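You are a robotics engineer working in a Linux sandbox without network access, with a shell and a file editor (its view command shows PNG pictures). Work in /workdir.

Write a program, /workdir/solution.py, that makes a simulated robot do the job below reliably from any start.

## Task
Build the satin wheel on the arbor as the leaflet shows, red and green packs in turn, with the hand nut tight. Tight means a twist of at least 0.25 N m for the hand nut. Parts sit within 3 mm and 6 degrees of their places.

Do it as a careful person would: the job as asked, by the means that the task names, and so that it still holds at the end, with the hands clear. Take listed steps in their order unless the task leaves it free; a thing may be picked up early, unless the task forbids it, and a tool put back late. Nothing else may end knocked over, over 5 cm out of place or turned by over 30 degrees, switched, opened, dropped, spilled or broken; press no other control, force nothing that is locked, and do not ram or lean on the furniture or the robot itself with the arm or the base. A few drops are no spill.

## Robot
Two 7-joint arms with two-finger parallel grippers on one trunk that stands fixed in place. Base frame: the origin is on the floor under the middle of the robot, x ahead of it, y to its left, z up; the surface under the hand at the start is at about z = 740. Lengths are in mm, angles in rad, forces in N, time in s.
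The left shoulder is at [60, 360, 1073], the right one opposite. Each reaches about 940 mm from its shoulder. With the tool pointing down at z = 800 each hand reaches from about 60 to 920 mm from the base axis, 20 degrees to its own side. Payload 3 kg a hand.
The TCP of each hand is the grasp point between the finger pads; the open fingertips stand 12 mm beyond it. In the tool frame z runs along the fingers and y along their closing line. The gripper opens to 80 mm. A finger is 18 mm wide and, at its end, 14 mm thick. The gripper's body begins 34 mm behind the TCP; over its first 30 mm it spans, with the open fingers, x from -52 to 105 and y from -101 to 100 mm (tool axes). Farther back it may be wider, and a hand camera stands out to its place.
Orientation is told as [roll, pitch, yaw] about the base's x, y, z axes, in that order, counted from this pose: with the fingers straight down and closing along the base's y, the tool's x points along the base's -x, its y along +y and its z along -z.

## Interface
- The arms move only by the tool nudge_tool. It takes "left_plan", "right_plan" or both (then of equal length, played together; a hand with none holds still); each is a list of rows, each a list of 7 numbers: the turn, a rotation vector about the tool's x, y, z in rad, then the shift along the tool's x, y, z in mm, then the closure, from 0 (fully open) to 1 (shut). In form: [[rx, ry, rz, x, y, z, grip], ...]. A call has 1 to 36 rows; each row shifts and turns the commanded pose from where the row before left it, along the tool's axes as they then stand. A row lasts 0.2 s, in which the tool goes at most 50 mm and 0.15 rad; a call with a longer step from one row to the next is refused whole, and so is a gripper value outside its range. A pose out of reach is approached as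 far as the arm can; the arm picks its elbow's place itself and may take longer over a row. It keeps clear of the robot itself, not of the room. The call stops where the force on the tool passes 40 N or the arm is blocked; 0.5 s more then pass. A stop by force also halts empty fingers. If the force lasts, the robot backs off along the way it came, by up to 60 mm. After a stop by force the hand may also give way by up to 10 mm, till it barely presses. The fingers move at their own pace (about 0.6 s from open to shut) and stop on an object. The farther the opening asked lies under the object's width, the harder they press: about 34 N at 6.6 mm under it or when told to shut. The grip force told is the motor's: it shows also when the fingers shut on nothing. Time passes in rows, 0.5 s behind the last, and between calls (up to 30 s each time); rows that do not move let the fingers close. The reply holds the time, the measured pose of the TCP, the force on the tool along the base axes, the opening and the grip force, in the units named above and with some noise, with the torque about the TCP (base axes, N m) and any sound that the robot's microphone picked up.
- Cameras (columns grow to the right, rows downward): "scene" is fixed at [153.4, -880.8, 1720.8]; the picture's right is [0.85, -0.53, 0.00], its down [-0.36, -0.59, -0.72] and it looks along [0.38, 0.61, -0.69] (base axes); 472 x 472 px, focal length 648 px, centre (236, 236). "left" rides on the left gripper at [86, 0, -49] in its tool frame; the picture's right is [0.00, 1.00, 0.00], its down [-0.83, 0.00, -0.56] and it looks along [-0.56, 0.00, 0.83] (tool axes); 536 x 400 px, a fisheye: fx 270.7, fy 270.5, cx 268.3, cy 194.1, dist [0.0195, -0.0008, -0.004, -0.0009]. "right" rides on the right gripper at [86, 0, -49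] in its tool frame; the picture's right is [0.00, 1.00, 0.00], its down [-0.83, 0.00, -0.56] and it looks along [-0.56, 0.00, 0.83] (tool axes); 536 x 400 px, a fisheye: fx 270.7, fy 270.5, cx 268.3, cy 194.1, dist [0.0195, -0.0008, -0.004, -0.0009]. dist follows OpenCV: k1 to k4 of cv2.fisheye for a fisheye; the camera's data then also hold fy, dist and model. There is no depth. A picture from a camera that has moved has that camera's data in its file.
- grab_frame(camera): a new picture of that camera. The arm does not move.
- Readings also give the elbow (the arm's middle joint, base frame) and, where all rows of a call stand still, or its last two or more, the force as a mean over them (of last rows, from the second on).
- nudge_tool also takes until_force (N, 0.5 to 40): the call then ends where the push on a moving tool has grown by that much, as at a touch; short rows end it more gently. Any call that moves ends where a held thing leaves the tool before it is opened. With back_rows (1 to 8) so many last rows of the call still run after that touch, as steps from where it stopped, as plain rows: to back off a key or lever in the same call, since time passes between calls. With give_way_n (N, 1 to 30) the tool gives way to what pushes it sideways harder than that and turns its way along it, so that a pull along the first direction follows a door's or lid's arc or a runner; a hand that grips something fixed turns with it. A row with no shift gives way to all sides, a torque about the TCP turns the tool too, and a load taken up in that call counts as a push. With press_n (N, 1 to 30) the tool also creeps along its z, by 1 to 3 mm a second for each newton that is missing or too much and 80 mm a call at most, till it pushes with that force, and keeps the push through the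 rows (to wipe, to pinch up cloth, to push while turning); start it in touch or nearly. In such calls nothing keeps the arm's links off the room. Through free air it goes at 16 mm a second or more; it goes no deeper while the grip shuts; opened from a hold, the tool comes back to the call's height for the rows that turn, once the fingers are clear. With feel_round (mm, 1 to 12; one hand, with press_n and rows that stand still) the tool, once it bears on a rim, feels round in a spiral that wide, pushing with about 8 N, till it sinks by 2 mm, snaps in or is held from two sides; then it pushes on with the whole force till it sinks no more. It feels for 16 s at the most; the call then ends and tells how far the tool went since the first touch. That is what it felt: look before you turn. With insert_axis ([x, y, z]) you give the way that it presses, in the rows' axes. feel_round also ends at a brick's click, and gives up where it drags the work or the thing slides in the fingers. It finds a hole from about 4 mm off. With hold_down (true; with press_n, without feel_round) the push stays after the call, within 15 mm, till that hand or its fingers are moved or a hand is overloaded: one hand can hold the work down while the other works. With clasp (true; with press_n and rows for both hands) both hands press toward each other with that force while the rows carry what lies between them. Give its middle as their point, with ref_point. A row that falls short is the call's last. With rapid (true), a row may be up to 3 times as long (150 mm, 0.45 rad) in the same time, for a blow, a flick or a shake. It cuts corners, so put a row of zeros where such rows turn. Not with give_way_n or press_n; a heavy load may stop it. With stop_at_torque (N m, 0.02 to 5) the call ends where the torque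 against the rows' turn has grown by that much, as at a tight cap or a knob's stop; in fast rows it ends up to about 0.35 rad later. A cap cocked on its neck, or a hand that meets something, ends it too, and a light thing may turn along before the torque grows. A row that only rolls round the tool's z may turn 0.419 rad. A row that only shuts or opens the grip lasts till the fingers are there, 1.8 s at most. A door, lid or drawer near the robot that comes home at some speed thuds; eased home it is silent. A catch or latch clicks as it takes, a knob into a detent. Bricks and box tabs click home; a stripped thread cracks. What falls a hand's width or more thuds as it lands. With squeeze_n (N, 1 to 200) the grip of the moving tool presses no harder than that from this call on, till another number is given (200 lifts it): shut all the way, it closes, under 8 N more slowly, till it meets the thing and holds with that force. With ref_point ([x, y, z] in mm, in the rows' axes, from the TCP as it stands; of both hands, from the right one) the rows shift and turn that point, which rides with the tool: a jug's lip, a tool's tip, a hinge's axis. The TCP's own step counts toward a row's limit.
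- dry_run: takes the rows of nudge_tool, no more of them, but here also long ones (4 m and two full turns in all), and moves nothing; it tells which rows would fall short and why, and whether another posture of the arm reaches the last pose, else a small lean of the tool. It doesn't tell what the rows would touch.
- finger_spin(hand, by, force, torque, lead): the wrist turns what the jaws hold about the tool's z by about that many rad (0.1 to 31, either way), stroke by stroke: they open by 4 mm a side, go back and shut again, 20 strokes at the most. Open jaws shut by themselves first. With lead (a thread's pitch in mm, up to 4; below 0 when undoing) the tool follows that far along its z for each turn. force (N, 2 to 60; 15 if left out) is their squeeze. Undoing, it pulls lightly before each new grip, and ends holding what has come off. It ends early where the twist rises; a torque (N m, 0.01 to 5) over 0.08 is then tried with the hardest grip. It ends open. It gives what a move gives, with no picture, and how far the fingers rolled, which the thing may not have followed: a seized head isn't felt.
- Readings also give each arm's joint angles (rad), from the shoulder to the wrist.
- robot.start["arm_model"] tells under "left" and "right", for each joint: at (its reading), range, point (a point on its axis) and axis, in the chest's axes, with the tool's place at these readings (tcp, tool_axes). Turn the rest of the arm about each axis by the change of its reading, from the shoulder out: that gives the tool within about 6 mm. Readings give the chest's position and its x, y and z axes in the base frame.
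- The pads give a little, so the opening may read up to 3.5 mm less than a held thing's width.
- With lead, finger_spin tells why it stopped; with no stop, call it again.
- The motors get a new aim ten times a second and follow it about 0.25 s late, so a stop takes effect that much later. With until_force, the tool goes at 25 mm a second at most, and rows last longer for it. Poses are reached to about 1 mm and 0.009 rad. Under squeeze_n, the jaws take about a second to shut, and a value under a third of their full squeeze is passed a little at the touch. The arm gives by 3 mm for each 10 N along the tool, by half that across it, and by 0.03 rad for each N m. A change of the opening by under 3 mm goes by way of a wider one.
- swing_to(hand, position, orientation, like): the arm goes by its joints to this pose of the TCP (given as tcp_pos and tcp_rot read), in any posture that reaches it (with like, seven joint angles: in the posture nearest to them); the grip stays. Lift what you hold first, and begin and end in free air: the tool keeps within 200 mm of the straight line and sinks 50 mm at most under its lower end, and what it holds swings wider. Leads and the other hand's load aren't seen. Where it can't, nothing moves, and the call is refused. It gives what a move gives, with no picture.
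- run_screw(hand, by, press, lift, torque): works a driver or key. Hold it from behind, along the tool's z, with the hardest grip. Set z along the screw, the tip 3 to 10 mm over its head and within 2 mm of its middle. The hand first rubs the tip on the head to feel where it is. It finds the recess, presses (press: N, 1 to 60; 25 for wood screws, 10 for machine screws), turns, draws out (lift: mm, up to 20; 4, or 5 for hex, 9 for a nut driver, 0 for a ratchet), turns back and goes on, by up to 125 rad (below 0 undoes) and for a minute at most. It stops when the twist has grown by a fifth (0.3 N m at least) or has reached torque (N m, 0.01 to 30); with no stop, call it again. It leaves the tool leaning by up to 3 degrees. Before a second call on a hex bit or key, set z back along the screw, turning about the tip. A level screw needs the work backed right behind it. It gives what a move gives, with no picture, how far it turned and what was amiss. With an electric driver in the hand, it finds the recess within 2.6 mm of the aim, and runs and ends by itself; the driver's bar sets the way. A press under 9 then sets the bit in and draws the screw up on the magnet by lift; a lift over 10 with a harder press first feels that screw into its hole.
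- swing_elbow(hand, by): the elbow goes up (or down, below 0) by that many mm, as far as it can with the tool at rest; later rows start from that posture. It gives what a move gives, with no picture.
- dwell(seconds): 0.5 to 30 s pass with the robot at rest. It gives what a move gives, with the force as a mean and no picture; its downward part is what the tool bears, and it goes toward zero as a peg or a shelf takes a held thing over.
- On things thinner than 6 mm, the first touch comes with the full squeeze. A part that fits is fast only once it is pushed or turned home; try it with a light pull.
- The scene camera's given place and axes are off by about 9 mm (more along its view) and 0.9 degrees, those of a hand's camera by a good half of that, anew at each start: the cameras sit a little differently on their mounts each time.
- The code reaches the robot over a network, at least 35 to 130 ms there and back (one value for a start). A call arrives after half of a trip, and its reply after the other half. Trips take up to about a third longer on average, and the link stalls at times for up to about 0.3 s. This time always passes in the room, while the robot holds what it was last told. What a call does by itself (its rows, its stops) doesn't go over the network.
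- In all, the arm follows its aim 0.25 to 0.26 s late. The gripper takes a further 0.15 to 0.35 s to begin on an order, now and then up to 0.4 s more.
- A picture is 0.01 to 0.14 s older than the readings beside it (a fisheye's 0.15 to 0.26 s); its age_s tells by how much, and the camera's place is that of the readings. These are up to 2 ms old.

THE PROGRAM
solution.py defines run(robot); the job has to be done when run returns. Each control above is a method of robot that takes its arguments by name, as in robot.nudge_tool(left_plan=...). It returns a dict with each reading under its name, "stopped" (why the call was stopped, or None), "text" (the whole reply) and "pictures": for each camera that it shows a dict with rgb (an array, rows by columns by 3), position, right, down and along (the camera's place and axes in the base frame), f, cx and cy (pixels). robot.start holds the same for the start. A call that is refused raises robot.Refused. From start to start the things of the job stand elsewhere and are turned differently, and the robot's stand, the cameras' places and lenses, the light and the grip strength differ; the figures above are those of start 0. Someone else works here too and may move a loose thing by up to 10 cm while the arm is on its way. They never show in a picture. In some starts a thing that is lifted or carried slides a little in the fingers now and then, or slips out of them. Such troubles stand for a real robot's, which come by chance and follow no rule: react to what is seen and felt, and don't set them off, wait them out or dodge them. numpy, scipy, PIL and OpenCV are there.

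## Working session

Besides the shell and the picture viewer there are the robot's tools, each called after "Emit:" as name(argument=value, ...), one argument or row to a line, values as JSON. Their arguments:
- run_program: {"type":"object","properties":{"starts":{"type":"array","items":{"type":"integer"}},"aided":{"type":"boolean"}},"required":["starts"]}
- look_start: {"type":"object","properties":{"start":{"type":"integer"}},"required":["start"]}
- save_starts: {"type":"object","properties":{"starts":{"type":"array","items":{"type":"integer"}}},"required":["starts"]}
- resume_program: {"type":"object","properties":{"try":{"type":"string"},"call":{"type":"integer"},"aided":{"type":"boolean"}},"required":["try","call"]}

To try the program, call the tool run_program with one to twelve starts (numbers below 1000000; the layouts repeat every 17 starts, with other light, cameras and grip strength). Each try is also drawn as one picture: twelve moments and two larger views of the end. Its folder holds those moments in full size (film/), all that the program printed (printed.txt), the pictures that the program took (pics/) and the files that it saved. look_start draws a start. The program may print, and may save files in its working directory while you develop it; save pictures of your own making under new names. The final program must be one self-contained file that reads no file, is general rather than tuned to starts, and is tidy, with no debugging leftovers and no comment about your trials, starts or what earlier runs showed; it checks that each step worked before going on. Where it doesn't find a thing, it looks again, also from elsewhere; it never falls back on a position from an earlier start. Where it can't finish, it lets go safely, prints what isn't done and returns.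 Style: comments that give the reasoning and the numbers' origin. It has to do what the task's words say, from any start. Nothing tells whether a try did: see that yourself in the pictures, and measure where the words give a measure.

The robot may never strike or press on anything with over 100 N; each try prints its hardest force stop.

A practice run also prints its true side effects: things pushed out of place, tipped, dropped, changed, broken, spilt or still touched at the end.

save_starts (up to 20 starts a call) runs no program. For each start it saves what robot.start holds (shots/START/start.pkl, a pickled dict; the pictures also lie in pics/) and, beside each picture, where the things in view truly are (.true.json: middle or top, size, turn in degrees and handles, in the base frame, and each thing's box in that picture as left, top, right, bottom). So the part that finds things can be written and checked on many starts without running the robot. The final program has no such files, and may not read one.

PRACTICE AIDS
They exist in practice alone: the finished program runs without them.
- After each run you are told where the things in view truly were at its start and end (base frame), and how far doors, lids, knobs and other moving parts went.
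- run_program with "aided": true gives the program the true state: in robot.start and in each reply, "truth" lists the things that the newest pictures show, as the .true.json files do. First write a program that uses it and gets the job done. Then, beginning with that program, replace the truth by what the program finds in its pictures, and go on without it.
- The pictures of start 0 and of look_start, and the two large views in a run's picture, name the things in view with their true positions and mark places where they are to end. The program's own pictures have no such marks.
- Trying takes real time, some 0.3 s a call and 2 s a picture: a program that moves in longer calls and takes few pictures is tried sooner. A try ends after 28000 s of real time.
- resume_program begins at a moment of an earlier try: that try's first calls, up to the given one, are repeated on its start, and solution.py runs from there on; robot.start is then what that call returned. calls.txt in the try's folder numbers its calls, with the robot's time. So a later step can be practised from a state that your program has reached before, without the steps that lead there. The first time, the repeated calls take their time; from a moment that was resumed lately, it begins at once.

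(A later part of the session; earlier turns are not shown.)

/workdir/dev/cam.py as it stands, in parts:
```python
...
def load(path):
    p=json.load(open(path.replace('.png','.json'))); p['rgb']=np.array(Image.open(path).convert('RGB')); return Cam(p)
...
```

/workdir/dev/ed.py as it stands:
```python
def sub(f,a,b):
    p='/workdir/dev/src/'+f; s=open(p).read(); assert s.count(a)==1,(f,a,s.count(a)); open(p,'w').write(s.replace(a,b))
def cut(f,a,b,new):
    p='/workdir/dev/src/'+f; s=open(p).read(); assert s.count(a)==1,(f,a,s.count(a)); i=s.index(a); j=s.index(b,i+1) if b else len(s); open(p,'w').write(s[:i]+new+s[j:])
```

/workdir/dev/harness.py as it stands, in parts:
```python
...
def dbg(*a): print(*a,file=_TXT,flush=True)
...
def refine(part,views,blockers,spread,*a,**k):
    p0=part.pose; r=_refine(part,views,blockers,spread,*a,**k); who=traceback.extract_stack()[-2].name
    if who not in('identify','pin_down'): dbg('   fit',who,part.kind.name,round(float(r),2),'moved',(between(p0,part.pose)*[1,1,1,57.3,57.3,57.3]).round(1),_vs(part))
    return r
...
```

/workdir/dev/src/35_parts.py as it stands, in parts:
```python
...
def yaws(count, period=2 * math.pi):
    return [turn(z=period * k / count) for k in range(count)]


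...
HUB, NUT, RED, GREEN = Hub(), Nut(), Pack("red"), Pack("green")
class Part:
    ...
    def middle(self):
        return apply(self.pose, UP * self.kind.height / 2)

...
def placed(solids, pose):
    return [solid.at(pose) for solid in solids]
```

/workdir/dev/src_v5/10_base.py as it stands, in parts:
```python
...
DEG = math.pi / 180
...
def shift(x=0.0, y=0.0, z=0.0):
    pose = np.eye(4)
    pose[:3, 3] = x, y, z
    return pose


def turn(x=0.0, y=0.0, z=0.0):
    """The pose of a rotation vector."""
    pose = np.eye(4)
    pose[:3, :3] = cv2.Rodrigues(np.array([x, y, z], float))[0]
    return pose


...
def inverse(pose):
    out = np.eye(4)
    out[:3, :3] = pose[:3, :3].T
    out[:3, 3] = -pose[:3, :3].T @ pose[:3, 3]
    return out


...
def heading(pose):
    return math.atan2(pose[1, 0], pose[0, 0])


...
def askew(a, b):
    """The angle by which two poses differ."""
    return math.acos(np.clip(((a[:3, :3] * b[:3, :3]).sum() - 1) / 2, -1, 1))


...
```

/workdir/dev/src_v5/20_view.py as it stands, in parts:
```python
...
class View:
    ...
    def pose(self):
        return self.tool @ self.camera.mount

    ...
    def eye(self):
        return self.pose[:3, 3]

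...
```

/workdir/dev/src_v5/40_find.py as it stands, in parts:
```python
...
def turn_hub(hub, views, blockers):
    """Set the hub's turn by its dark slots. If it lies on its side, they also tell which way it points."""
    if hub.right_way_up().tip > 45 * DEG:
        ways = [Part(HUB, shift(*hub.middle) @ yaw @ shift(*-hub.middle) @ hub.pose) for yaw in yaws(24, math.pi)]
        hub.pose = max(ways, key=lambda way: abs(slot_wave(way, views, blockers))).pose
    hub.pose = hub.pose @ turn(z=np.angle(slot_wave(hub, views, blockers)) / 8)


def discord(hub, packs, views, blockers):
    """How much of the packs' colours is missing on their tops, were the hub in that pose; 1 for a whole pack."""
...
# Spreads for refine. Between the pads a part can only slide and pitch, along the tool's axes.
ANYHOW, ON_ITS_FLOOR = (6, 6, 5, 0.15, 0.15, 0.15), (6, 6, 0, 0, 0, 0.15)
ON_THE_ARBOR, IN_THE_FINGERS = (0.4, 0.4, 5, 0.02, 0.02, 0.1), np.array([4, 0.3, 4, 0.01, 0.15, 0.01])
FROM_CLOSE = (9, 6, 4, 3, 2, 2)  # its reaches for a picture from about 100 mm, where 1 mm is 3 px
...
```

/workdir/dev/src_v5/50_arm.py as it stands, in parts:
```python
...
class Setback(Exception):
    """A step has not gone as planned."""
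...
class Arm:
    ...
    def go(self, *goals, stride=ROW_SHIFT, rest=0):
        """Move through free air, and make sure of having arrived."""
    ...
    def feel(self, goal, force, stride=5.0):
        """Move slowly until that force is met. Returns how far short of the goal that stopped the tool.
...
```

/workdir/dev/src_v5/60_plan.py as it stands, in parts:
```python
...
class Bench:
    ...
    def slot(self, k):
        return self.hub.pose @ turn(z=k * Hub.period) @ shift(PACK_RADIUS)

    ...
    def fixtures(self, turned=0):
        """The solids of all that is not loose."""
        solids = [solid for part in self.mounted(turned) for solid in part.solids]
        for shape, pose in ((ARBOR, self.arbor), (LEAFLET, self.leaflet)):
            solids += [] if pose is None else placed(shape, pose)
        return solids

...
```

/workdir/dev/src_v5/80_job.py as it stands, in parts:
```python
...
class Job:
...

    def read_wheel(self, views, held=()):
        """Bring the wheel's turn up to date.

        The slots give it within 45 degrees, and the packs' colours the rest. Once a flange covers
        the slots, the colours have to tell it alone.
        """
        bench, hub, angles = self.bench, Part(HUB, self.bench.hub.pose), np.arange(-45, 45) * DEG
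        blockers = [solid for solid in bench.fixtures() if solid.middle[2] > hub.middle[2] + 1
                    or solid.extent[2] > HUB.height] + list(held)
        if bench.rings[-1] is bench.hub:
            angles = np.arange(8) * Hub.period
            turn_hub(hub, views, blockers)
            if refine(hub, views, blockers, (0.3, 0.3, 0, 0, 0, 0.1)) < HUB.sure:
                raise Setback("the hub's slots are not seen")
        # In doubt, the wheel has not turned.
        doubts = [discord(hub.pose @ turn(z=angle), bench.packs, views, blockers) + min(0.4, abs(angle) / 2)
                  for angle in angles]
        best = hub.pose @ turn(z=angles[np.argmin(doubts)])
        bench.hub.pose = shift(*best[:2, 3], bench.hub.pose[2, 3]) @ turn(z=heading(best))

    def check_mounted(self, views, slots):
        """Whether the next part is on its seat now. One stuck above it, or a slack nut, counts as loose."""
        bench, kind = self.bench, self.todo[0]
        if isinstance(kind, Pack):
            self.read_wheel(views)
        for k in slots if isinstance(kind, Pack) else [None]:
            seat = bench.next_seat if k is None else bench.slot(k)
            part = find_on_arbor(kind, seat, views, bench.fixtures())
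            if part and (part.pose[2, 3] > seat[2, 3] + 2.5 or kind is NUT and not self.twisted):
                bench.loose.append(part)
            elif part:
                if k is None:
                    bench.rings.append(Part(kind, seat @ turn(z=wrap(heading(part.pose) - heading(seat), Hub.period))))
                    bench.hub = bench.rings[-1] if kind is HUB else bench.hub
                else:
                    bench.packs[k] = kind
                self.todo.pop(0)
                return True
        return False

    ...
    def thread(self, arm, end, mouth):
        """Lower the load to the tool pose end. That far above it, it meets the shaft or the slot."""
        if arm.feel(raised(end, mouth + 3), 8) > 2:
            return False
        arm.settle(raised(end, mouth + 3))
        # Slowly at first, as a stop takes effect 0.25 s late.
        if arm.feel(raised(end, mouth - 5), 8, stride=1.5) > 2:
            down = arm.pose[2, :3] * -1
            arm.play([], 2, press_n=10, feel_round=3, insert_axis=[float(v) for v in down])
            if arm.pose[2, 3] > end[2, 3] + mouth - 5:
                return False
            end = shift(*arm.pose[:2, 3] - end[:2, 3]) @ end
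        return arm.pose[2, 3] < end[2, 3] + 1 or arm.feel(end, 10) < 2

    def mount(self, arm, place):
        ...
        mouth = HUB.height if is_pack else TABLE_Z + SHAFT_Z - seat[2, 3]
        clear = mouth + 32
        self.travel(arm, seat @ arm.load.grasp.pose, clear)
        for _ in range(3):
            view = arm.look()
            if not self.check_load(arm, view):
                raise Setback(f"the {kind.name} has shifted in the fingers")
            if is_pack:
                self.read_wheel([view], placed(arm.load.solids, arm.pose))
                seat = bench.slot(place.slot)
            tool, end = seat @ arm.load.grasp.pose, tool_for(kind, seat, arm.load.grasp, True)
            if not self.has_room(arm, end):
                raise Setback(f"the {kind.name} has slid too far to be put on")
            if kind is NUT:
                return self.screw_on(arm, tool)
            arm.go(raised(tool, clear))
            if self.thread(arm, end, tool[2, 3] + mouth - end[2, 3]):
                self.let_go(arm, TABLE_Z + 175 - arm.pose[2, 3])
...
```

```bash
cd /workdir; cat dev/harness.py; cat dev/stress.py; sed -n 725,790p runs/023_start53/debug.txt | cut -c1-220
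```

```text
# ======== development harness (not part of the final program) ========
import pickle, time, os, traceback
_TXT=open('debug.txt','w')
def dbg(*a): print(*a,file=_TXT,flush=True)
def _pack(r):
    r=dict(r)
    if r.get('pictures'):
        r['pictures']={k:dict(p,rgb=cv2.imencode('.png',np.asarray(p['rgb']))[1]) for k,p in r['pictures'].items()}
    return r
def _unpack(r):
    r=dict(r)
    if r.get('pictures'):
        r['pictures']={k:dict(p,rgb=cv2.imdecode(p['rgb'],1)) for k,p in r['pictures'].items()}
    return r
def _read(path):
    out=[]
    with open(path,'rb') as f:
        while True:
            try: out.append(pickle.load(f))
            except EOFError: return out
class Recorder:
    def __init__(self,robot,old=()):
        self.real=robot; self.Refused=robot.Refused; self.old=list(old); self.f=open('rec.pkl','wb'); self.n=0
        self.start=_unpack(self.old.pop(0)[2]) if self.old else robot.start
        pickle.dump(('start',{},_pack(self.start)),self.f); self.truth=self.start.get('truth')
    def __getattr__(self,control):
        def call(**k):
            t0=time.time()
            if self.old:
                c,_,r=self.old.pop(0); assert c==control,(self.n,c,control); r=_unpack(r)
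            else: r=getattr(self.real,control)(**k)
            self.n+=1; pickle.dump((control,k,_pack(r)),self.f); self.f.flush()
            h=k.get('hand') or k.get('camera') or ('left' if 'left_plan' in k else 'right')
            extra=[l for l in r['text'].split('\n') if l and not l.startswith(('left_','right_','chest','clock'))]
            if control=='grab_frame': self.truth=r.get('truth'); dbg(self.n,'look',h)
            elif control=='dry_run':
                if 'fall short' in r['text']: dbg(self.n,'dry',h,r['text'][:400])
            else: dbg(self.n,control[:5],h[0],r['clock'],len(k.get(h+'_plan',[])),r[h+'_tcp_pos'],r[h+'_tcp_rot'],'F',r[h+'_wrist_force'],'w',r[h+'_grip_width'],{a:b for a,b in k.items() if 'plan' not in a} or '',extra or '')
            return r
        return call
_setback=Setback.__init__
class Quit(Exception): pass
_SB=[]; _BENCHES=[]
def _sb(self,*a):
    dbg('SETBACK',*a,[f.name for f in traceback.extract_stack()[-6:-1]]); Exception.__init__(self,*a); _SB.append((a,len(_JOB[0].todo)))
    b=_JOB[0].bench; pp=lambda p:(p.kind.name,p.pose)
    _BENCHES.append((_REC[0].n,a[0],dict(arbor=b.arbor,leaflet=b.leaflet,racks=b.racks,loose=[pp(p) for p in b.loose],rings=[pp(p) for p in b.rings],packs={k:v.name for k,v in b.packs.items()}),[k.name for k in _JOB[0].todo])); pickle.dump(_BENCHES,open('benches.pkl','wb'))
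    if len(_SB)>=3 and len(set(_SB[-3:]))==1 and "fingers" not in a[0] or sum(s[1]==_SB[-1][1] and "not in the fingers" not in s[0][0] for s in _SB)>5: raise Quit(a)
_JOB=[]; _ji=Job.__init__
def _j(self,r): _JOB.append(self); _ji(self,r)
Job.__init__=_j
Setback.__init__=_sb
_NAMES={'wheel flange':'flange','slotted hub':'hub','red fleece pack':'red pack','green fleece pack':'green pack','brass collar':'brass collar','hand nut':'hand nut'}
_REC=[]
def _vs(part):
    T=[t for t in (_REC[0].truth or []) if _NAMES.get(t['name'])==part.kind.name]
    out=f"{part.middle.round(1)} yaw {heading(part.pose)/DEG:.1f} lean {lean(part.pose)/DEG:.1f}"
    if T:
        t=min(T,key=lambda t:np.linalg.norm(part.middle-t['centre'])); out+=f" ERR {(part.middle-t['centre']).round(1)} dyaw {wrap(heading(part.pose)/DEG-t['yaw'],part.kind.period/DEG) if part.kind.period else 0:.1f} tilt {t['tilt']}"
    return out
_refine=refine
def refine(part,views,blockers,spread,*a,**k):
    p0=part.pose; r=_refine(part,views,blockers,spread,*a,**k); who=traceback.extract_stack()[-2].name
    if who not in('identify','pin_down'): dbg('   fit',who,part.kind.name,round(float(r),2),'moved',(between(p0,part.pose)*[1,1,1,57.3,57.3,57.3]).round(1),_vs(part))
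    return r
_take=Job.take
def _tk(self,plan):
    dbg('PLAN',plan.part.kind.name,plan.part.middle.round(),plan.arm.name,'mount' if plan.mounting else 'restage',plan.place.pose[:3,3].round(),'slot',plan.place.slot,'w',plan.grasp.width,plan.opening,'tilt',round(lean(plan.part.pose@plan.grasp.pose)/DEG),round(lean(plan.place.pose@plan.grasp.pose)/DEG))
    return _take(self,plan)
Job.take=_tk
_tw=Job.turn_wheel
def _t(self,a): dbg('TURN',round(a/DEG,1)); return _tw(self,a)
Job.turn_wheel=_t
_ts=Job.take_stock
def _s(self,v):
    _ts(self,v); dbg('STOCK',[(p.kind.name[:3],*p.middle.round().astype(int).tolist(),round(lean(p.pose)/DEG)) for p in self.bench.loose],'racks',len(self.bench.racks))
Job.take_stock=_s
_run=run
def run(robot):
    np.set_printoptions(suppress=True)
    old=()
    if os.path.exists('/workdir/dev/resume.txt'):
        name,n=open('/workdir/dev/resume.txt').read().split(); old=_read(f'/workdir/runs/{name}/rec.pkl')[:int(n)+1]
    _REC.append(Recorder(robot,old))
    try: _run(_REC[0])
    except Quit as q: print('harness quit',q)
    print('cpu',round(time.process_time()),'calls',_REC[0].n)


# ======== development stress test: lets go of parts in mid-carry (not part of the final program) ========
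import random
_rng=random.Random(os.getcwd()); _DROPS=collections.Counter(); _ARMED=[]
_P={'flange':0.7,'hub':0.0,'brass collar':0.6,'hand nut':0.6,'red pack':0.2,'green pack':0.3}
_route=Job.route
def _r(self,arm,tool,above=0.0):
    if arm.load and self.bench.hub and _DROPS[arm.load.kind.name]<2 and sum(_DROPS.values())<10 and _rng.random()<_P[arm.load.kind.name]:
        _DROPS[arm.load.kind.name]+=1; _ARMED.append(1)
    try: return _route(self,arm,tool,above)
    finally: _ARMED.clear()
Job.route=_r
_play=Arm.play
def _pl(self,poses,rest=0,**o):
    if _ARMED and self.load and len(poses)>3:
        _ARMED.clear(); n=min(len(poses),28); j=_rng.randrange(n//3,max(n//3+1,n-1)); rows=self.rows(poses[:j+4])
        for r in rows[j:]: r[6]=float(max(0,1-(self.load.width+14)/80))
        rows+=[[0.0]*6+[rows[-1][6]]]*2+[[0.0]*6+[1.0]]
        dbg('DROP',self.load.kind.name,'row',j,'of',len(poses)); self.link.do('nudge_tool',**{f'{self.name}_plan':rows}); self.check_grip(); raise Setback('drop failed')
    return _play(self,poses,rest,**o)
Arm.play=_pl
   fit check_load green pack 1.0 moved [-1.1 -0.8  0.2  2.3  0.3  0.6] [448.4   0.9 790.5] yaw 30.5 lean 7.7 ERR [ 0.4 -2.1  0.5] dyaw 0.5 tilt 10
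712 nudge r 1068.2 1 [451.9, -1.0, 795.0] [-0.012, -0.486, 2.092] F [0.5, -0.5, -1.0] w 59.9  ["right joints allow a turn about the tool's z of: [4.538, -1.222]"]
713 nudge r 1070.3 8 [450.5, -1.0, 769.6] [-0.009, -0.49, 2.093] F [-0.1, -0.4, -0.5] w 59.9 {'until_force': 6} ["right joints allow a turn about the tool's z of: [4.538, -1.222]"]
714 nudge r 1072.0 5 [451.3, -0.8, 766.0] [-0.009, -0.49, 2.084] F [-0.1, 0.0, 0.6] w 59.9 {'until_force': 4} ["right joints allow a turn about the tool's z of: [4.538, -1.222]", "stopped in row 5 (right hand): the force
715 nudge r 1073.2 1 [451.3, -0.8, 765.9] [-0.009, -0.49, 2.084] F [0.1, -0.9, -0.7] w 66.8  ["right joints allow a turn about the tool's z of: [4.538, -1.222]"]
716 nudge r 1074.7 5 [452.3, -1.1, 824.8] [-0.009, -0.49, 2.084] F [0.3, 0.0, -0.1] w 66.8  ["right joints allow a turn about the tool's z of: [4.363, -1.222]"]
717 look right
   fit look_at green pack 0.96 moved [ 0.1  0.7  0.   0.  -0.  -0.8] [449.8   0.6 759.5] yaw 29.2 lean 0.0 ERR [-0.2 -1.4 -0.5] dyaw 0.2 tilt 0
PLAN green pack [450.   1. 760.] right mount [756. -52. 795.] slot 3 w 16.0 32.0 tilt 0 0
719 nudge r 1080.0 20 [459.4, 6.3, 830.5] [0.0, 0.007, 0.513] F [0.1, 0.7, 1.1] w 31.7  ["right joints allow a turn about the tool's z of: [2.618, -3.665]"]
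720 look right
   fit look_at green pack 0.97 moved [ 0.1  0.7 -0.  -0.  -0.  -0.1] [449.5   1.3 759.5] yaw 29.1 lean 0.0 ERR [-0.5 -0.7 -0.5] dyaw 0.1 tilt 0
721 nudge r 1083.7 15 [461.0, 6.8, 769.6] [0.004, 0.0, 0.511] F [-0.1, 0.7, 0.5] w 31.7 {'until_force': 10} ["right joints allow a turn about the tool's z of: [2.618, -3.491]"]
722 nudge r 1084.8 1 [461.1, 6.8, 769.8] [-0.002, -0.002, 0.504] F [-0.9, 0.5, 0.1] w 15.3  ["right joints allow a turn about the tool's z of: [2.618, -3.491]"]
723 nudge r 1086.3 5 [459.4, 7.3, 812.2] [-0.002, -0.002, 0.504] F [-0.4, -0.3, -0.7] w 14.8  ["right joints allow a turn about the tool's z of: [2.618, -3.665]"]
725 nudge r 1090.0 15 [765.0, -58.8, 898.0] [-0.004, 0.004, -0.724] F [-0.3, -0.4, -1.0] w 14.8  ["right joints allow a turn about the tool's z of: [1.222, -4.538]"]
726 look right
   fit check_load green pack 0.0 moved [ 0.  -0.   0.1 -0.  -0.7  0. ] [755.3 -50.3 888. ] yaw -41.5 lean 0.5 ERR [-3.7  2.7 22. ] dyaw -0.5 tilt 12
   fit check_load green pack 0.0 moved [ 0.4 -0.1  6.1  0.  -9.7  0.2] [753.2 -48.5 893.8] yaw -41.3 lean 9.5 ERR [-5.8  4.5 27.8] dyaw -0.3 tilt 12
   fit check_load green pack 0.0 moved [-2.  -0.1  0.7  0.   0.6  0.1] [753.1 -48.4 890.9] yaw -41.4 lean 9.4 ERR [-5.9  4.6 24.9] dyaw -0.4 tilt 12
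   fit check_load green pack 0.0 moved [-1.8  0.   5.4  0.5 -3.5  0.1] [753.8 -49.1 891.1] yaw -41.3 lean 11.9 ERR [-5.2  3.9 25.1] dyaw -0.3 tilt 12
   fit check_load green pack 0.0 moved [ 0.1 -0.1  2.7 -0.6 -2.9 -0.1] [753.7 -48.7 894.9] yaw -41.6 lean 14.5 ERR [-5.3  4.3 28.9] dyaw -0.6 tilt 12
   fit check_load green pack 0.0 moved [-0.6 -0.3  3.9 -0.3 -3.4  0.3] [755.8 -51.  887.8] yaw -41.0 lean 20.3 ERR [-3.2  2.  21.8] dyaw -0.0 tilt 12
   fit check_load green pack 0.0 moved [ 0.7  0.1  0.6  0.4 -2.8  0.3] [755.2 -50.3 883.6] yaw -41.2 lean 2.5 ERR [-3.8  2.7 17.6] dyaw -0.2 tilt 12
   fit check_load green pack 0.0 moved [  1.8  -0.1   5.4  -0.  -10.7   0.3] [753.6 -48.9 890.2] yaw -41.2 lean 1.8 ERR [-5.4  4.1 24.2] dyaw -0.2 tilt 12
   fit check_load green pack 0.0 moved [-1.9  0.1  1.9  0.3  0.9  0.2] [755.3 -50.3 882.8] yaw -41.2 lean 7.5 ERR [-3.7  2.7 16.8] dyaw -0.2 tilt 12
   fit check_load green pack 0.35 moved [-0.7  0.1 -5.1 -0.4  4.3 -0.4] [753.1 -48.1 882. ] yaw -42.1 lean 21.7 ERR [-5.9  4.9 16. ] dyaw -1.1 tilt 12
   fit check_load green pack 0.0 moved [-2.8  0.   4.6  0.3 -0.5 -0. ] [754.9 -50.  883.1] yaw -41.4 lean 17.4 ERR [-4.1  3.  17.1] dyaw -0.4 tilt 12
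   fit check_load green pack 0.0 moved [-1.5 -0.1  2.   0.1  0.5  0.2] [754.3 -49.6 880. ] yaw -41.2 lean 0.7 ERR [-4.7  3.4 14. ] dyaw -0.2 tilt 12
   fit check_load green pack 0.27 moved [-1.7 -0.1 -3.   0.2  3.7  0.4] [753.6 -49.  877.1] yaw -41.1 lean 12.5 ERR [-5.4  4.  11.1] dyaw -0.1 tilt 12
   fit check_load green pack 0.0 moved [ 1.3  0.   4.8  0.2 -7.5  0.1] [755.2 -50.3 880.5] yaw -41.3 lean 15.8 ERR [-3.8  2.7 14.5] dyaw -0.3 tilt 12
   fit check_load green pack 0.44 moved [-3.6 -0.1  0.  -0.1  4.2  0. ] [752.  -47.4 882.8] yaw -41.5 lean 21.6 ERR [-7.   5.6 16.8] dyaw -0.5 tilt 12
   fit check_load green pack 0.84 moved [-2.7 -0.  -6.9 -0.1  1.3  0.2] [757.9 -52.7 867.4] yaw -41.2 lean 15.6 ERR [-1.1  0.3  1.4] dyaw -0.2 tilt 12
   fit read_wheel hub 0.99 moved [ 0.1 -0.8  0.   0.   0.  -1.5] [720.  -19.2 815. ] yaw -176.8 lean 0.0 ERR [-0.   0.8  0. ] dyaw 0.2 tilt 0
728 nudge r 1092.1 2 [768.2, -62.9, 912.7] [0.009, 0.272, -0.73] F [1.1, 0.4, -0.2] w 14.8  ["right joints allow a turn about the tool's z of: [1.222, -4.538]"]
729 nudge r 1095.0 8 [768.7, -62.6, 883.7] [0.0, 0.281, -0.733] F [0.1, -0.5, 0.3] w 14.8 {'until_force': 8} ["right joints allow a turn about the tool's z of: [1.222, -4.538]"]
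730 nudge r 1097.0 6 [768.6, -62.5, 881.8] [0.0, 0.283, -0.733] F [-0.5, 0.7, 0.9] w 14.8 {'until_force': 8} ["right joints allow a turn about the tool's z of: [1.222, -4.538]", "stopped in row 6 (right hand): the force 
731 nudge r 1104.7 2 [768.9, -64.8, 863.7] [0.002, 0.293, -0.752] F [-0.8, 1.3, 0.9] w 14.8 {'press_n': 10, 'feel_round': 3, 'insert_axis': [-0.27923756695481267, -1.3877787807814457e-17, 0.9602220478624495]} ["right joi
732 nudge r 1105.9 7 [769.3, -64.3, 863.3] [0.002, 0.292, -0.742] F [0.0, -0.1, -0.7] w 14.8 {'until_force': 10} ["right joints allow a turn about the tool's z of: [1.222, -4.538]", "stopped in row 3 (right hand): the fo
733 nudge r 1108.3 9 [769.3, -64.9, 912.3] [0.002, 0.285, -0.744] F [-0.2, -0.5, -3.7] w 14.8  ["right joints allow a turn about the tool's z of: [1.222, -4.538]"]
734 look right
   fit check_load green pack 0.82 moved [-0.7  0.   0.1 -0.   1.3 -0. ] [756.3 -52.8 885.6] yaw -42.5 lean 1.8 ERR [0.3 0.2 1.6] dyaw 0.5 tilt 5
   fit read_wheel hub 0.45 moved [ 0.3  0.1  0.  -0.   0.   1.6] [719.7 -19.2 815. ] yaw 162.4 lean 0.0 ERR [ -0.3   0.8 -48. ] dyaw -19.6 tilt 1
SETBACK the hub's slots are not seen ['build', 'advance', 'carry_out', 'mount', 'read_wheel']
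735 swing l 1109.4 0 [460.1, 520.5, 1050.3] [0.0, 0.0, -0.002] F [-0.5, -0.4, -0.6] w 22.5 {'hand': 'left', 'by': 326.6} ['left hand out of reach, approached as far as the arm can: row 1']
737 nudge r 1111.2 19 [687.2, -58.4, 950.0] [0.111, 0.166, -0.38] F [-1.6, -0.5, -0.6] w 0.0  ["right joints allow a turn about the tool's z of: [1.745, -4.189]", 'heard: thud', 'stops so far: 1, the hardest at 56 N', 's
738 dwell r 1112.8 0 [687.3, -56.4, 947.2] [0.108, 0.166, -0.377] F [0.7, -0.5, 0.3] w 0.0 {'seconds': 1} ['stops so far: 1, the hardest at 56 N']
SETBACK the green pack is not in the fingers ['route', 'go', '_pl', 'play', 'check_grip']
739 swing l 1113.8 0 [459.6, 520.8, 1050.7] [0.0, 0.0, -0.002] F [-0.3, 0.0, 0.5] w 22.5 {'hand': 'left', 'by': 326.6} ['left hand out of reach, approached as far as the arm can: row 1', 'stops so far: 1, the hardest at 
740 swing r 1115.5 0 [687.4, -56.7, 946.9] [0.103, 0.168, -0.377] F [-0.1, -0.3, 0.0] w 0.0 {'hand': 'right', 'by': 326.6} ['right hand out of reach, approached as far as the arm can: row 1', 'stops so far: 1, the hardes
742 nudge r 1119.7 18 [460.1, -520.0, 1047.3] [0.002, -0.004, 0.0] F [0.1, 0.6, -0.8] w 0.0  ["right joints allow a turn about the tool's z of: [2.094, -4.189]", 'stops so far: 1, the hardest at 56 N']
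743 swing r 1120.9 0 [460.4, -519.6, 1047.0] [0.002, -0.004, 0.0] F [-0.7, 0.7, -0.1] w 0.0 {'hand': 'right', 'by': 326.6} ['right hand out of reach, approached as far as the arm can: row 1', 'stops so far: 1, the hardes
745 nudge l 1125.7 16 [520.8, 99.2, 1010.5] [0.0, 0.0, -0.002] F [-0.8, -0.9, -0.8] w 79.2  ["left joints allow a turn about the tool's z of: [4.887, -1.396]", 'stops so far: 1, the hardest at 56 N']
746 look left
748 nudge l 1128.9 13 [718.8, 39.4, 1009.2] [0.0, 0.002, -1.045] F [-0.1, -0.2, 0.2] w 79.2  ["left joints allow a turn about the tool's z of: [3.491, -2.618]", 'stops so far: 1, the hardest at 56 N']
749 look left
751 nudge l 1133.2 17 [801.3, 219.4, 1010.4] [-0.005, 0.0, 0.52] F [0.5, 0.1, -0.6] w 79.2  ["left joints allow a turn about the tool's z of: [4.712, -1.396]", 'stops so far: 1, the hardest at 56 N']
752 look left
754 nudge l 1135.6 9 [759.9, 339.4, 1009.0] [0.005, 0.003, 1.047] F [-0.6, -0.2, 0.6] w 79.2  ["left joints allow a turn about the tool's z of: [5.236, -1.047]", 'stops so far: 1, the hardest at 56 N']
755 look left
757 nudge l 1140.5 21 [759.5, 341.4, 1011.3] [0.002, -0.002, -1.049] F [-0.2, -0.6, -0.3] w 79.2  ["left joints allow a turn about the tool's z of: [3.142, -3.142]", 'stops so far: 1, the hardest at 56 N']
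758 look left
760 nudge l 1143.0 9 [719.0, 458.5, 1010.5] [0.005, 0.003, -1.564] F [-0.6, 0.7, 0.1] w 79.2  ["left joints allow a turn about the tool's z of: [2.443, -3.665]", 'stops so far: 1, the hardest at 56 N']
761 look left
763 nudge l 1147.0 17 [480.4, 402.0, 1011.8] [-0.003, -0.002, 0.0] F [0.0, -0.3, 0.3] w 79.2  ["left joints allow a turn about the tool's z of: [3.491, -2.967]", 'stops so far: 1, the hardest at 56 N']
764 look left
```

```bash
cd /workdir; cp -r dev/src dev/src_v6; cat > /tmp/e1.py <<'EOF'
exec(open('/workdir/dev/ed.py').read())
cut('80_job.py','    def read_wheel(self, views, held=()):','    def check_mounted(','''    def read_wheel(self, views, held=()):
        """Bring the wheel's turn up to date. Returns whether the hub's slots are seen.

        The slots give the turn within 45 degrees, and the packs' colours the rest. If the slots
        are covered, the colours have to tell it alone.
        """
        bench, hub = self.bench, Part(HUB, self.bench.hub.pose)
        blockers = [solid for solid in bench.fixtures() if solid.middle[2] > hub.middle[2] + 1
                    or solid.extent[2] > HUB.height] + list(held)
        turn_hub(hub, views, blockers)
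        seen = bench.rings[-1] is bench.hub and refine(hub, views, blockers, TURNING) > HUB.sure
        poses = [hub.pose @ yaw for yaw in yaws(8)] if seen else [bench.hub.pose @ yaw for yaw in yaws(360)]
        # In doubt, the wheel has not turned.
        best = min(poses, key=lambda pose: discord(pose, bench.packs, views, blockers)
                   + min(0.4, askew(pose, bench.hub.pose) / 2))
        bench.hub.pose = shift(*best[:2, 3], bench.hub.pose[2, 3]) @ turn(z=heading(best))
        return seen

''')
sub('40_find.py','''ANYHOW, ON_ITS_FLOOR = (6, 6, 5, 0.15, 0.15, 0.15), (6, 6, 0, 0, 0, 0.15)
''','''ANYHOW, ON_ITS_FLOOR, TURNING = (6, 6, 5, 0.15, 0.15, 0.15), (6, 6, 0, 0, 0, 0.15), (0.3, 0.3, 0, 0, 0, 0.1)
''')
sub('80_job.py','''                self.read_wheel([view], placed(arm.load.solids, arm.pose))
''','''                if not self.read_wheel([view], placed(arm.load.solids, arm.pose)):
                    raise Setback("the hub's slots are not seen")
''')
sub('80_job.py','''        """Lower the load to the tool pose end. That far above it, it meets the shaft or the slot."""
''','''        """Lower the load to the tool pose end. That far above it, it meets the shaft or the slot.

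        Returns whether it can be let go. That is so from 12 mm down, even if it binds there: freed,
        it squares itself and slides on, whereas a bound pack that is drawn back lifts the wheel.
        """
''')
sub('80_job.py','arm.feel(end, 10) < 2','arm.feel(end, 10) < max(2, mouth - 12)')
EOF
python3 /tmp/e1.py
cat > dev/stress_pitch.py <<'EOF'


# ======== development stress test: wrong pitch estimates of held parts (not part of the final program) ========
import random
_rng=random.Random(os.getcwd())
_cl=Job.check_load
def _c(self,arm,view):
    r=_cl(self,arm,view); load=arm.load
    if r and traceback.extract_stack()[-2].name=='mount' and load.kind is not NUT and not hasattr(load,'spoilt') and _rng.random()<0.6:
        load.spoilt=True; a=_rng.choice([-1,1])*_rng.uniform(2.5,6)
        foot=load.pose@(shift(-27,0,5) if isinstance(load.kind,Pack) else np.eye(4)); p=shift(*foot[:3,3])
        load.pose=p@turn(y=a*DEG)@inverse(p)@load.pose; dbg('SPOIL',load.kind.name,round(a,1))
    return r
Job.check_load=_c
EOF
dev/build.sh dev/harness.py dev/stress_pitch.py; cat dev/t43.py | head -40
```

```text
exec(open('/workdir/dev/t36.py').read().split('for run in')[0])
for run in sys.argv[1:]:
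    V,arms,arbor,_=cal_views('runs/'+run); N={f[0] for f in fits(run) if f[1]=='find_on_arbor'}; out=[]
    for v in [v for v in V if v.n in N]:
        b,packs=state(v,arbor)
        if len(b.rings)<3 or len(packs)<8: continue
        az=lambda p:math.atan2(*(p.middle-arbor[:3,3])[1::-1])
        a0=az(next(p for p in packs if p.kind is RED)); a0+=np.mean([wrap(az(p)-a0,Hub.period) for p in packs])
        b.hub=b.rings[1]; b.packs={k:(RED,GREEN)[k%2] for k in range(8)}; job=Job.__new__(Job); job.bench=b; e=[]
        for off in (0,0.2,-0.6):
            b.hub.pose=shift(*arbor[:2,3],795)@turn(z=a0+off); t0=time.time(); job.read_wheel([v]); e.append(round(wrap(heading(b.hub.pose)-a0,math.pi/2)/DEG,1))
        out.append(f'{len(b.rings)}{e}')
    print(run,*out,round(time.time()-t0,2),flush=True)
```

Emit:
run_program(
  starts=[61,62,63,64],
  aided=true,
)

```text
start 61: the program ran to its end; ended at 885 s after 457 calls; force stops 0; side effects: none; picture: runs/024_start61/film.png
truly, at the start (base frame, mm): wheel flange middle [524.0, 217.0, 745.0], turned -20.0 degrees; wheel flange middle [626.0, -89.0, 745.0], turned -107.0 degrees; slotted hub middle [484.0, -10.0, 760.0], turned 163.0 degrees; red fleece pack middle [823.0, 156.0, 760.0], turned -1.0 degrees; red fleece pack middle [717.0, 318.0, 760.0], turned -108.0 degrees; red fleece pack middle [571.0, 452.0, 760.0], turned 174.0 degrees; red fleece pack middle [722.0, 222.0, 760.0], turned -82.0 degrees; green fleece pack middle [566.0, -427.0, 760.0], turned -93.0 degrees; green fleece pack middle [432.0, -86.0, 760.0], turned -29.0 degrees; green fleece pack middle [638.0, -303.0, 768.0], turned 137.0 degrees; green fleece pack middle [732.0, -431.0, 760.0], turned 143.0 degrees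; brass collar middle [733.0, -96.0, 746.0], turned 83.0 degrees; hand nut middle [811.0, -341.0, 753.0], turned -30.0 degrees; pack rack middle [649.0, -243.0, 748.0], turned -64.0 degrees; pack rack middle [635.0, 340.0, 748.0], turned -90.0 degrees
truly, at the end (base frame, mm): wheel flange middle [670.0, 30.0, 790.0], turned -39.0 degrees; wheel flange middle [670.0, 30.0, 840.0], turned -111.0 degrees; slotted hub middle [670.0, 30.0, 815.0], turned -178.0 degrees; red fleece pack middle [668.0, 78.0, 814.0], turned 92.0 degrees; red fleece pack middle [622.0, 29.0, 814.0], turned -178.0 degrees; red fleece pack middle [717.0, 32.0, 814.0], turned 2.0 degrees; red fleece pack middle [670.0, -17.0, 814.0], turned -91.0 degrees; green fleece pack middle [635.0, 63.0, 814.0], turned 137.0 degrees; green fleece pack middle [637.0, -5.0, 814.0], turned -133.0 degrees; green fleece pack middle [702.0, 65.0, 814.0], turned 47.0 degrees; green fleece pack middle [705.0, -2.0, 814.0], turned -43.0 degrees; brass collar middle [670.0, 30.0, 851.0], turned 76.0 degrees; hand nut middle [670.0, 30.0, 870.0], turned -27.0 degrees; pack rack middle [635.0, 340.0, 748.0], turned -90.0 degrees
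Setback: the red pack is not seen on its seat.
The wheel is built and the hand nut is tight.
cpu 35 calls 457

start 62: the program ran to its end; ended at 1133 s after 649 calls; force stops 0; side effects: none; picture: runs/024_start62/film.png
truly, at the start (base frame, mm): wheel flange middle [434.0, 81.0, 745.0], turned -179.0 degrees; wheel flange middle [763.0, -283.0, 745.0], turned -166.0 degrees; slotted hub middle [538.0, -76.0, 760.0], turned -126.0 degrees; red fleece pack middle [508.0, 131.0, 760.0], turned -134.0 degrees; red fleece pack middle [783.0, 57.0, 760.0], turned -58.0 degrees; red fleece pack middle [535.0, 315.0, 760.0], turned -140.0 degrees; red fleece pack middle [626.0, 73.0, 760.0], turned 130.0 degrees; green fleece pack middle [710.0, -396.0, 760.0], turned 108.0 degrees; green fleece pack middle [763.0, -371.0, 760.0], turned 86.0 degrees; green fleece pack middle [783.0, -147.0, 760.0], turned 58.0 degrees; green fleece pack middle [524.0, -402.0, 760.0], turned -124.0 degrees; brass collar middle [774.0, -68.0, 746.0], turned -1.0 degrees; hand nut middle [570.0, -190.0, 753.0], turned -151.0 degrees; pack rack middle [635.0, 240.0, 748.0], turned -90.0 degrees; pack rack middle [635.0, -380.0, 748.0], turned -90.0 degrees
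truly, at the end (base frame, mm): wheel flange middle [670.0, -70.0, 790.0], turned -178.0 degrees; wheel flange middle [670.0, -70.0, 840.0], turned -173.0 degrees; slotted hub middle [670.0, -70.0, 815.0], turned -134.0 degrees; red fleece pack middle [622.0, -70.0, 814.0], turned -179.0 degrees; red fleece pack middle [718.0, -69.0, 814.0], turned 1.0 degrees; red fleece pack middle [671.0, -117.0, 814.0], turned -89.0 degrees; red fleece pack middle [671.0, -22.0, 814.0], turned 87.0 degrees; green fleece pack middle [704.0, -103.0, 814.0], turned -44.0 degrees; green fleece pack middle [703.0, -35.0, 814.0], turned 46.0 degrees; green fleece pack middle [636.0, -36.0, 814.0], turned 136.0 degrees; green fleece pack middle [637.0, -104.0, 814.0], turned -134.0 degrees; brass collar middle [670.0, -70.0, 851.0], turned -23.0 degrees; hand nut middle [670.0, -70.0, 870.0], turned 137.0 degrees; pack rack middle [635.0, -380.0, 748.0], turned -90.0 degrees
Setback: the red pack is not in the fingers.
Setback: the green pack is not in the fingers.
Setback: the green pack is not in the fingers.
The wheel is built and the hand nut is tight.
cpu 51 calls 649

start 63: the program ran to its end; ended at 1481 s after 833 calls; force stops 0; side effects: none; picture: runs/024_start63/film.png
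truly, at the start (base frame, mm): wheel flange middle [792.0, -55.0, 745.0], turned 131.0 degrees; wheel flange middle [508.0, -188.0, 745.0], turned -163.0 degrees; slotted hub middle [427.0, 62.0, 760.0], turned -109.0 degrees; red fleece pack middle [483.0, 259.0, 748.0], turned -82.0 degrees; red fleece pack middle [842.0, 311.0, 760.0], turned 15.0 degrees; red fleece pack middle [554.0, 509.0, 760.0], turned 110.0 degrees; red fleece pack middle [703.0, 347.0, 760.0], turned 129.0 degrees; green fleece pack middle [481.0, -99.0, 760.0], turned 81.0 degrees; green fleece pack middle [720.0, -102.0, 760.0], turned -93.0 degrees; green fleece pack middle [532.0, -359.0, 760.0], turned -69.0 degrees; green fleece pack middle [592.0, -217.0, 767.0], turned -179.0 degrees; brass collar middle [778.0, -284.0, 746.0], turned 137.0 degrees; hand nut middle [634.0, -74.0, 753.0], turned 173.0 degrees; pack rack middle [553.0, 275.0, 748.0], turned -74.0 degrees; pack rack middle [641.0, -288.0, 748.0], turned -87.0 degrees
truly, at the end (base frame, mm): wheel flange middle [670.0, 30.0, 840.0], turned 45.0 degrees; wheel flange middle [670.0, 30.0, 790.0], turned -163.0 degrees; slotted hub middle [670.0, 31.0, 815.0], turned -90.0 degrees; red fleece pack middle [670.0, 78.0, 814.0], turned 90.0 degrees; red fleece pack middle [718.0, 31.0, 814.0], turned 0.0 degrees; red fleece pack middle [671.0, -17.0, 814.0], turned -88.0 degrees; red fleece pack middle [623.0, 31.0, 814.0], turned 180.0 degrees; green fleece pack middle [637.0, 65.0, 814.0], turned 135.0 degrees; green fleece pack middle [704.0, -4.0, 814.0], turned -45.0 degrees; green fleece pack middle [704.0, 64.0, 814.0], turned 45.0 degrees; green fleece pack middle [636.0, -3.0, 814.0], turned -135.0 degrees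; brass collar middle [670.0, 30.0, 851.0], turned 168.0 degrees; hand nut middle [670.0, 30.0, 870.0], turned 75.0 degrees; pack rack middle [553.0, 275.0, 748.0], turned -74.0 degrees; pack rack middle [642.0, -288.0, 748.0], turned -87.0 degrees
Setback: the red pack is not seen on its seat.
Setback: the red pack is not seen on its seat.
Setback: the red pack is not seen on its seat.
Setback: the green pack is not seen on its seat.
Setback: the green pack is not seen on its seat.
The wheel is built and the hand nut is tight.
cpu 66 calls 833

start 64: the program ran to its end; ended at 1255 s after 722 calls; force stops 0; side effects: none; picture: runs/024_start64/film.png
truly, at the start (base frame, mm): wheel flange middle [500.0, 268.0, 745.0], turned 120.0 degrees; wheel flange middle [558.0, -121.0, 745.0], turned 37.0 degrees; slotted hub middle [562.0, 5.0, 760.0], turned 124.0 degrees; red fleece pack middle [639.0, 193.0, 760.0], turned -127.0 degrees; red fleece pack middle [497.0, 455.0, 760.0], turned -94.0 degrees; red fleece pack middle [581.0, 264.0, 760.0], turned -100.0 degrees; red fleece pack middle [776.0, 393.0, 760.0], turned -48.0 degrees; green fleece pack middle [826.0, -3.0, 760.0], turned 14.0 degrees; green fleece pack middle [819.0, -204.0, 760.0], turned -3.0 degrees; green fleece pack middle [733.0, -56.0, 760.0], turned -18.0 degrees; green fleece pack middle [919.0, -267.0, 760.0], turned 122.0 degrees; brass collar middle [822.0, 181.0, 746.0], turned -117.0 degrees; hand nut middle [738.0, 213.0, 753.0], turned 50.0 degrees; pack rack middle [685.0, 390.0, 748.0], turned -90.0 degrees
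truly, at the end (base frame, mm): wheel flange middle [720.0, 80.0, 840.0], turned 117.0 degrees; wheel flange middle [720.0, 80.0, 790.0], turned 118.0 degrees; slotted hub middle [720.0, 80.0, 815.0], turned -43.0 degrees; red fleece pack middle [672.0, 79.0, 814.0], turned -178.0 degrees; red fleece pack middle [721.0, 32.0, 814.0], turned -88.0 degrees; red fleece pack middle [720.0, 128.0, 814.0], turned 88.0 degrees; red fleece pack middle [768.0, 82.0, 814.0], turned 2.0 degrees; green fleece pack middle [753.0, 115.0, 814.0], turned 47.0 degrees; green fleece pack middle [685.0, 113.0, 814.0], turned 137.0 degrees; green fleece pack middle [688.0, 45.0, 814.0], turned -133.0 degrees; green fleece pack middle [755.0, 48.0, 814.0], turned -43.0 degrees; brass collar middle [720.0, 80.0, 851.0], turned -117.0 degrees; hand nut middle [720.0, 80.0, 870.0], turned 0.0 degrees; pack rack middle [685.0, 390.0, 748.0], turned -90.0 degrees
Setback: the hub is not where it should be.
Setback: the red pack is not seen on its seat.
Setback: the red pack is not where it should be.
Setback: the green pack is not seen on its seat.
The wheel is built and the hand nut is tight.
cpu 64 calls 722
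```

```bash
cd /workdir; grep -n -B22 -A3 "not seen on its seat" runs/024_start61/debug.txt | cut -c1-260 | sed 's/\["[a-z]* joints allow[^]]*\]"//' ; for s in 61 62 63 64; do echo $s; grep -E "SPOIL|SETBACK|STOCK" runs/024_start$s/debug.txt | cut -c1-60 | tr '\n' ';' | sed 's/STOCK[^;]*;/S;/g'; echo; done
```

```text
103-124 nudge l 189.5 17 [724.1, 212.7, 829.4] [0.0, -0.002, -1.41] F [0.4, -0.6, -0.7] w 32.2  ]
104-125 look left
105-   fit look_at red pack 0.97 moved [ 0.3  0.3  0.   0.  -0.  -0.8] [722.  223.3 759.5] yaw -81.7 lean 0.0 ERR [ 0.   1.3 -0.5] dyaw 0.3 tilt 0
106-126 nudge l 193.2 15 [724.7, 210.4, 768.8] [-0.002, -0.002, -1.426] F [0.6, -0.2, -0.5] w 32.2 {'until_force': 10} ]
107-127 nudge l 194.4 1 [724.7, 210.5, 768.7] [-0.002, -0.002, -1.426] F [0.2, 0.0, -0.3] w 15.4  ]
108-128 nudge l 196.0 5 [722.8, 211.7, 814.2] [-0.002, -0.002, -1.426] F [0.1, 0.1, -1.3] w 15.4  ]
109-130 nudge l 199.5 14 [670.0, -31.1, 895.1] [0.002, 0.002, -1.573] F [0.2, 0.0, 0.1] w 15.4  ]
110-131 look left
111-   fit check_load red pack 0.91 moved [ 0.4 -0.   0.6 -0.   0.1  0. ] [670.  -18.4 886.4] yaw -90.1 lean 0.3 ERR [0.  0.6 0.4] dyaw -0.1 tilt 0
112-SPOIL red pack 5.8
113-   fit read_wheel hub 0.99 moved [-0.1 -0.5  0.   0.   0.  -0.5] [669.8  29.7 815. ] yaw -0.0 lean 0.0 ERR [-0.2 -0.3  0. ] dyaw -0.0 tilt 0
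114-133 nudge l 200.5 1 [669.2, -28.0, 899.0] [0.002, -0.108, -1.573] F [-0.7, 0.1, -0.7] w 15.4  ]
115-134 nudge l 202.7 8 [670.0, -28.0, 870.0] [0.002, -0.106, -1.573] F [0.2, 0.4, -0.3] w 15.4 {'until_force': 8} ]
116-135 nudge l 204.5 6 [670.2, -27.8, 862.4] [-0.004, -0.098, -1.571] F [0.0, 1.3, -0.5] w 15.4 {'until_force': 8} ]
117-136 nudge l 206.1 10 [670.2, -27.4, 852.1] [0.003, -0.094, -1.57] F [1.1, 1.4, -1.6] w 15.4 {'until_force': 10} , "stopped in row 5 (left hand): the force on the tool changed by as much as w
118-137 nudge l 207.3 1 [670.1, -28.3, 852.5] [0.002, -0.103, -1.571] F [0.6, -1.0, 0.0] w 22.9  ]
119-138 nudge l 208.9 5 [669.7, -29.0, 915.6] [0.002, -0.103, -1.571] F [-0.7, 0.0, -0.1] w 22.9  ]
120-139 look left
121-   fit read_wheel hub 0.97 moved [-0.3  0.4 -0.  -0.  -0.  -0.1] [669.5  30.1 815. ] yaw -0.3 lean 0.0 ERR [-0.5  0.1 -0. ] dyaw -0.3 tilt 0
122-   fit find_on_arbor red pack 0.32 moved [ 0.3  0.  12.6 -0.3 -2.2 -0.5] [669.4 -17.3 827.1] yaw -90.8 lean 2.2 ERR [-0.6  0.7 -7.9] dyaw -0.8 tilt 3
123-   fit find_on_arbor red pack 0.7 moved [ 0.2  0.1 11.5 -0.5 -1.1 -0.1] [669.5 -17.5 834. ] yaw -90.4 lean 1.2 ERR [-0.5  0.5 -1. ] dyaw -0.4 tilt 3
124-   fit find_on_arbor red pack 1.0 moved [-0.7  0.1  4.4 -0.5  2.8  0. ] [669.5 -17.9 834.9] yaw -90.3 lean 2.9 ERR [-0.5  0.1 -0.1] dyaw -0.3 tilt 3
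125:SETBACK the red pack is not seen on its seat ['run', 'build', 'advance', 'carry_out', 'mount']
126-140 swing l 210.4 0 [669.8, -29.1, 915.7] [0.002, -0.103, -1.571] F [0.2, 0.0, -0.7] w 22.9 {'hand': 'left', 'by': 326.6} ['left hand out of reach, approached as far as the arm can: row 1']
127-141 swing r 211.4 0 [461.6, -519.6, 1050.3] [0.0, 0.0, 0.005] F [0.7, -0.2, 0.2] w 64.6 {'hand': 'right', 'by': 326.6} ['right hand out of reach, approached as far as the arm can: row 1']
128-143 nudge l 215.1 15 [490.2, 99.3, 1011.6] [-0.002, -0.005, -0.351] F [-0.3, -0.4, 0.7] w 79.8  ]
61
S;SPOIL red pack 5.8;SETBACK the red pack is not seen on its seat ['run', 'build';S;SPOIL red pack 3.9;SPOIL red pack -5.0;SPOIL red pack 4.0;SPOIL green pack -4.9;SPOIL green pack 5.1;SPOIL flange -2.9;
62
S;SPOIL flange 3.7;SETBACK the red pack is not in the fingers ['take', 'grip', ;S;SPOIL red pack -3.0;SPOIL red pack 5.9;SPOIL red pack 3.2;SPOIL green pack 5.5;SPOIL green pack -4.4;SETBACK the green pack is not in the fingers ['travel', 'rou;S;SETBACK the green pack is not in the fingers ['travel', 'rou;S;SPOIL brass collar -4.9;
63
S;SPOIL flange 5.7;SPOIL red pack 3.9;SPOIL red pack -5.0;SETBACK the red pack is not seen on its seat ['run', 'build';S;SPOIL red pack -5.0;SETBACK the red pack is not seen on its seat ['run', 'build';S;SPOIL red pack -4.8;SETBACK the red pack is not seen on its seat ['run', 'build';S;SPOIL red pack 4.4;SPOIL green pack -3.1;SETBACK the green pack is not seen on its seat ['run', 'buil;S;SPOIL green pack 3.3;SPOIL green pack -5.1;SETBACK the green pack is not seen on its seat ['run', 'buil;S;SPOIL green pack 3.4;SPOIL flange 4.0;SPOIL brass collar -5.9;
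64
S;SPOIL flange -4.3;SETBACK the hub is not where it should be ['advance', 'carry;S;SPOIL hub -2.7;SPOIL red pack -3.7;SPOIL red pack 5.3;SPOIL red pack 5.9;SETBACK the red pack is not seen on its seat ['run', 'build';S;SETBACK the red pack is not where it should be ['advance', ';S;SPOIL red pack -4.5;SPOIL green pack -3.7;SETBACK the green pack is not seen on its seat ['run', 'buil;S;SPOIL green pack 3.1;SPOIL green pack -4.1;SPOIL flange -3.4;
```

```bash
cd /workdir; cp -r dev/src dev/src_v7; awk 'length>120{print FILENAME":"FNR": "length}' dev/src/*.py; python3 -m pyflakes --version; python3 -m pycodestyle --version; cat dev/src/*.py > /tmp/all.py; python3 - <<'EOF'
import re,ast,collections
s=open('/tmp/all.py').read(); t=ast.parse(s)
names=collections.Counter(re.findall(r'[A-Za-z_]\w*',re.sub(r'#.*','',s)))
for n in ast.walk(t):
    if isinstance(n,(ast.FunctionDef,ast.ClassDef)) and names[n.name]<2: print('unused def',n.name)
    if isinstance(n,ast.Name) and isinstance(n.ctx,ast.Store) and names[n.id]<2: print('unused name',n.id,n.lineno)
    if isinstance(n,ast.Attribute) and isinstance(n.ctx,ast.Store) and names[n.attr]<2: print('unused attr',n.attr)
top={n.name for n in t.body if isinstance(n,(ast.FunctionDef,ast.ClassDef))}
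for f in ast.walk(t):
    if isinstance(f,ast.FunctionDef):
        loc={a.arg for a in f.args.args}|{n.id for n in ast.walk(f) if isinstance(n,ast.Name) and isinstance(n.ctx,ast.Store)}
        if loc&top: print('shadow',f.name,loc&top)
        used={n.id for n in ast.walk(f) if isinstance(n,ast.Name) and isinstance(n.ctx,ast.Load)}
        if loc-used-{'_','self'}: print('unused local',f.name,loc-used)
EOF
grep -lE "\bplan\(|PLAN_[XY]" dev/*.py
```

```text
dev/src/40_find.py:27: 121
dev/src/60_plan.py:169: 121
shadow posture {'line'}
shadow take {'plan'}
shadow carry_out {'plan'}
shadow take_off {'plan'}
shadow make_room {'plan'}
shadow advance {'plan'}
dev/final_v4.py
dev/t7.py
dev/t8.py
dev/t9.py
dev/tail_collect.py
python3.13: No module named pyflakes
python3.13: No module named pycodestyle
```

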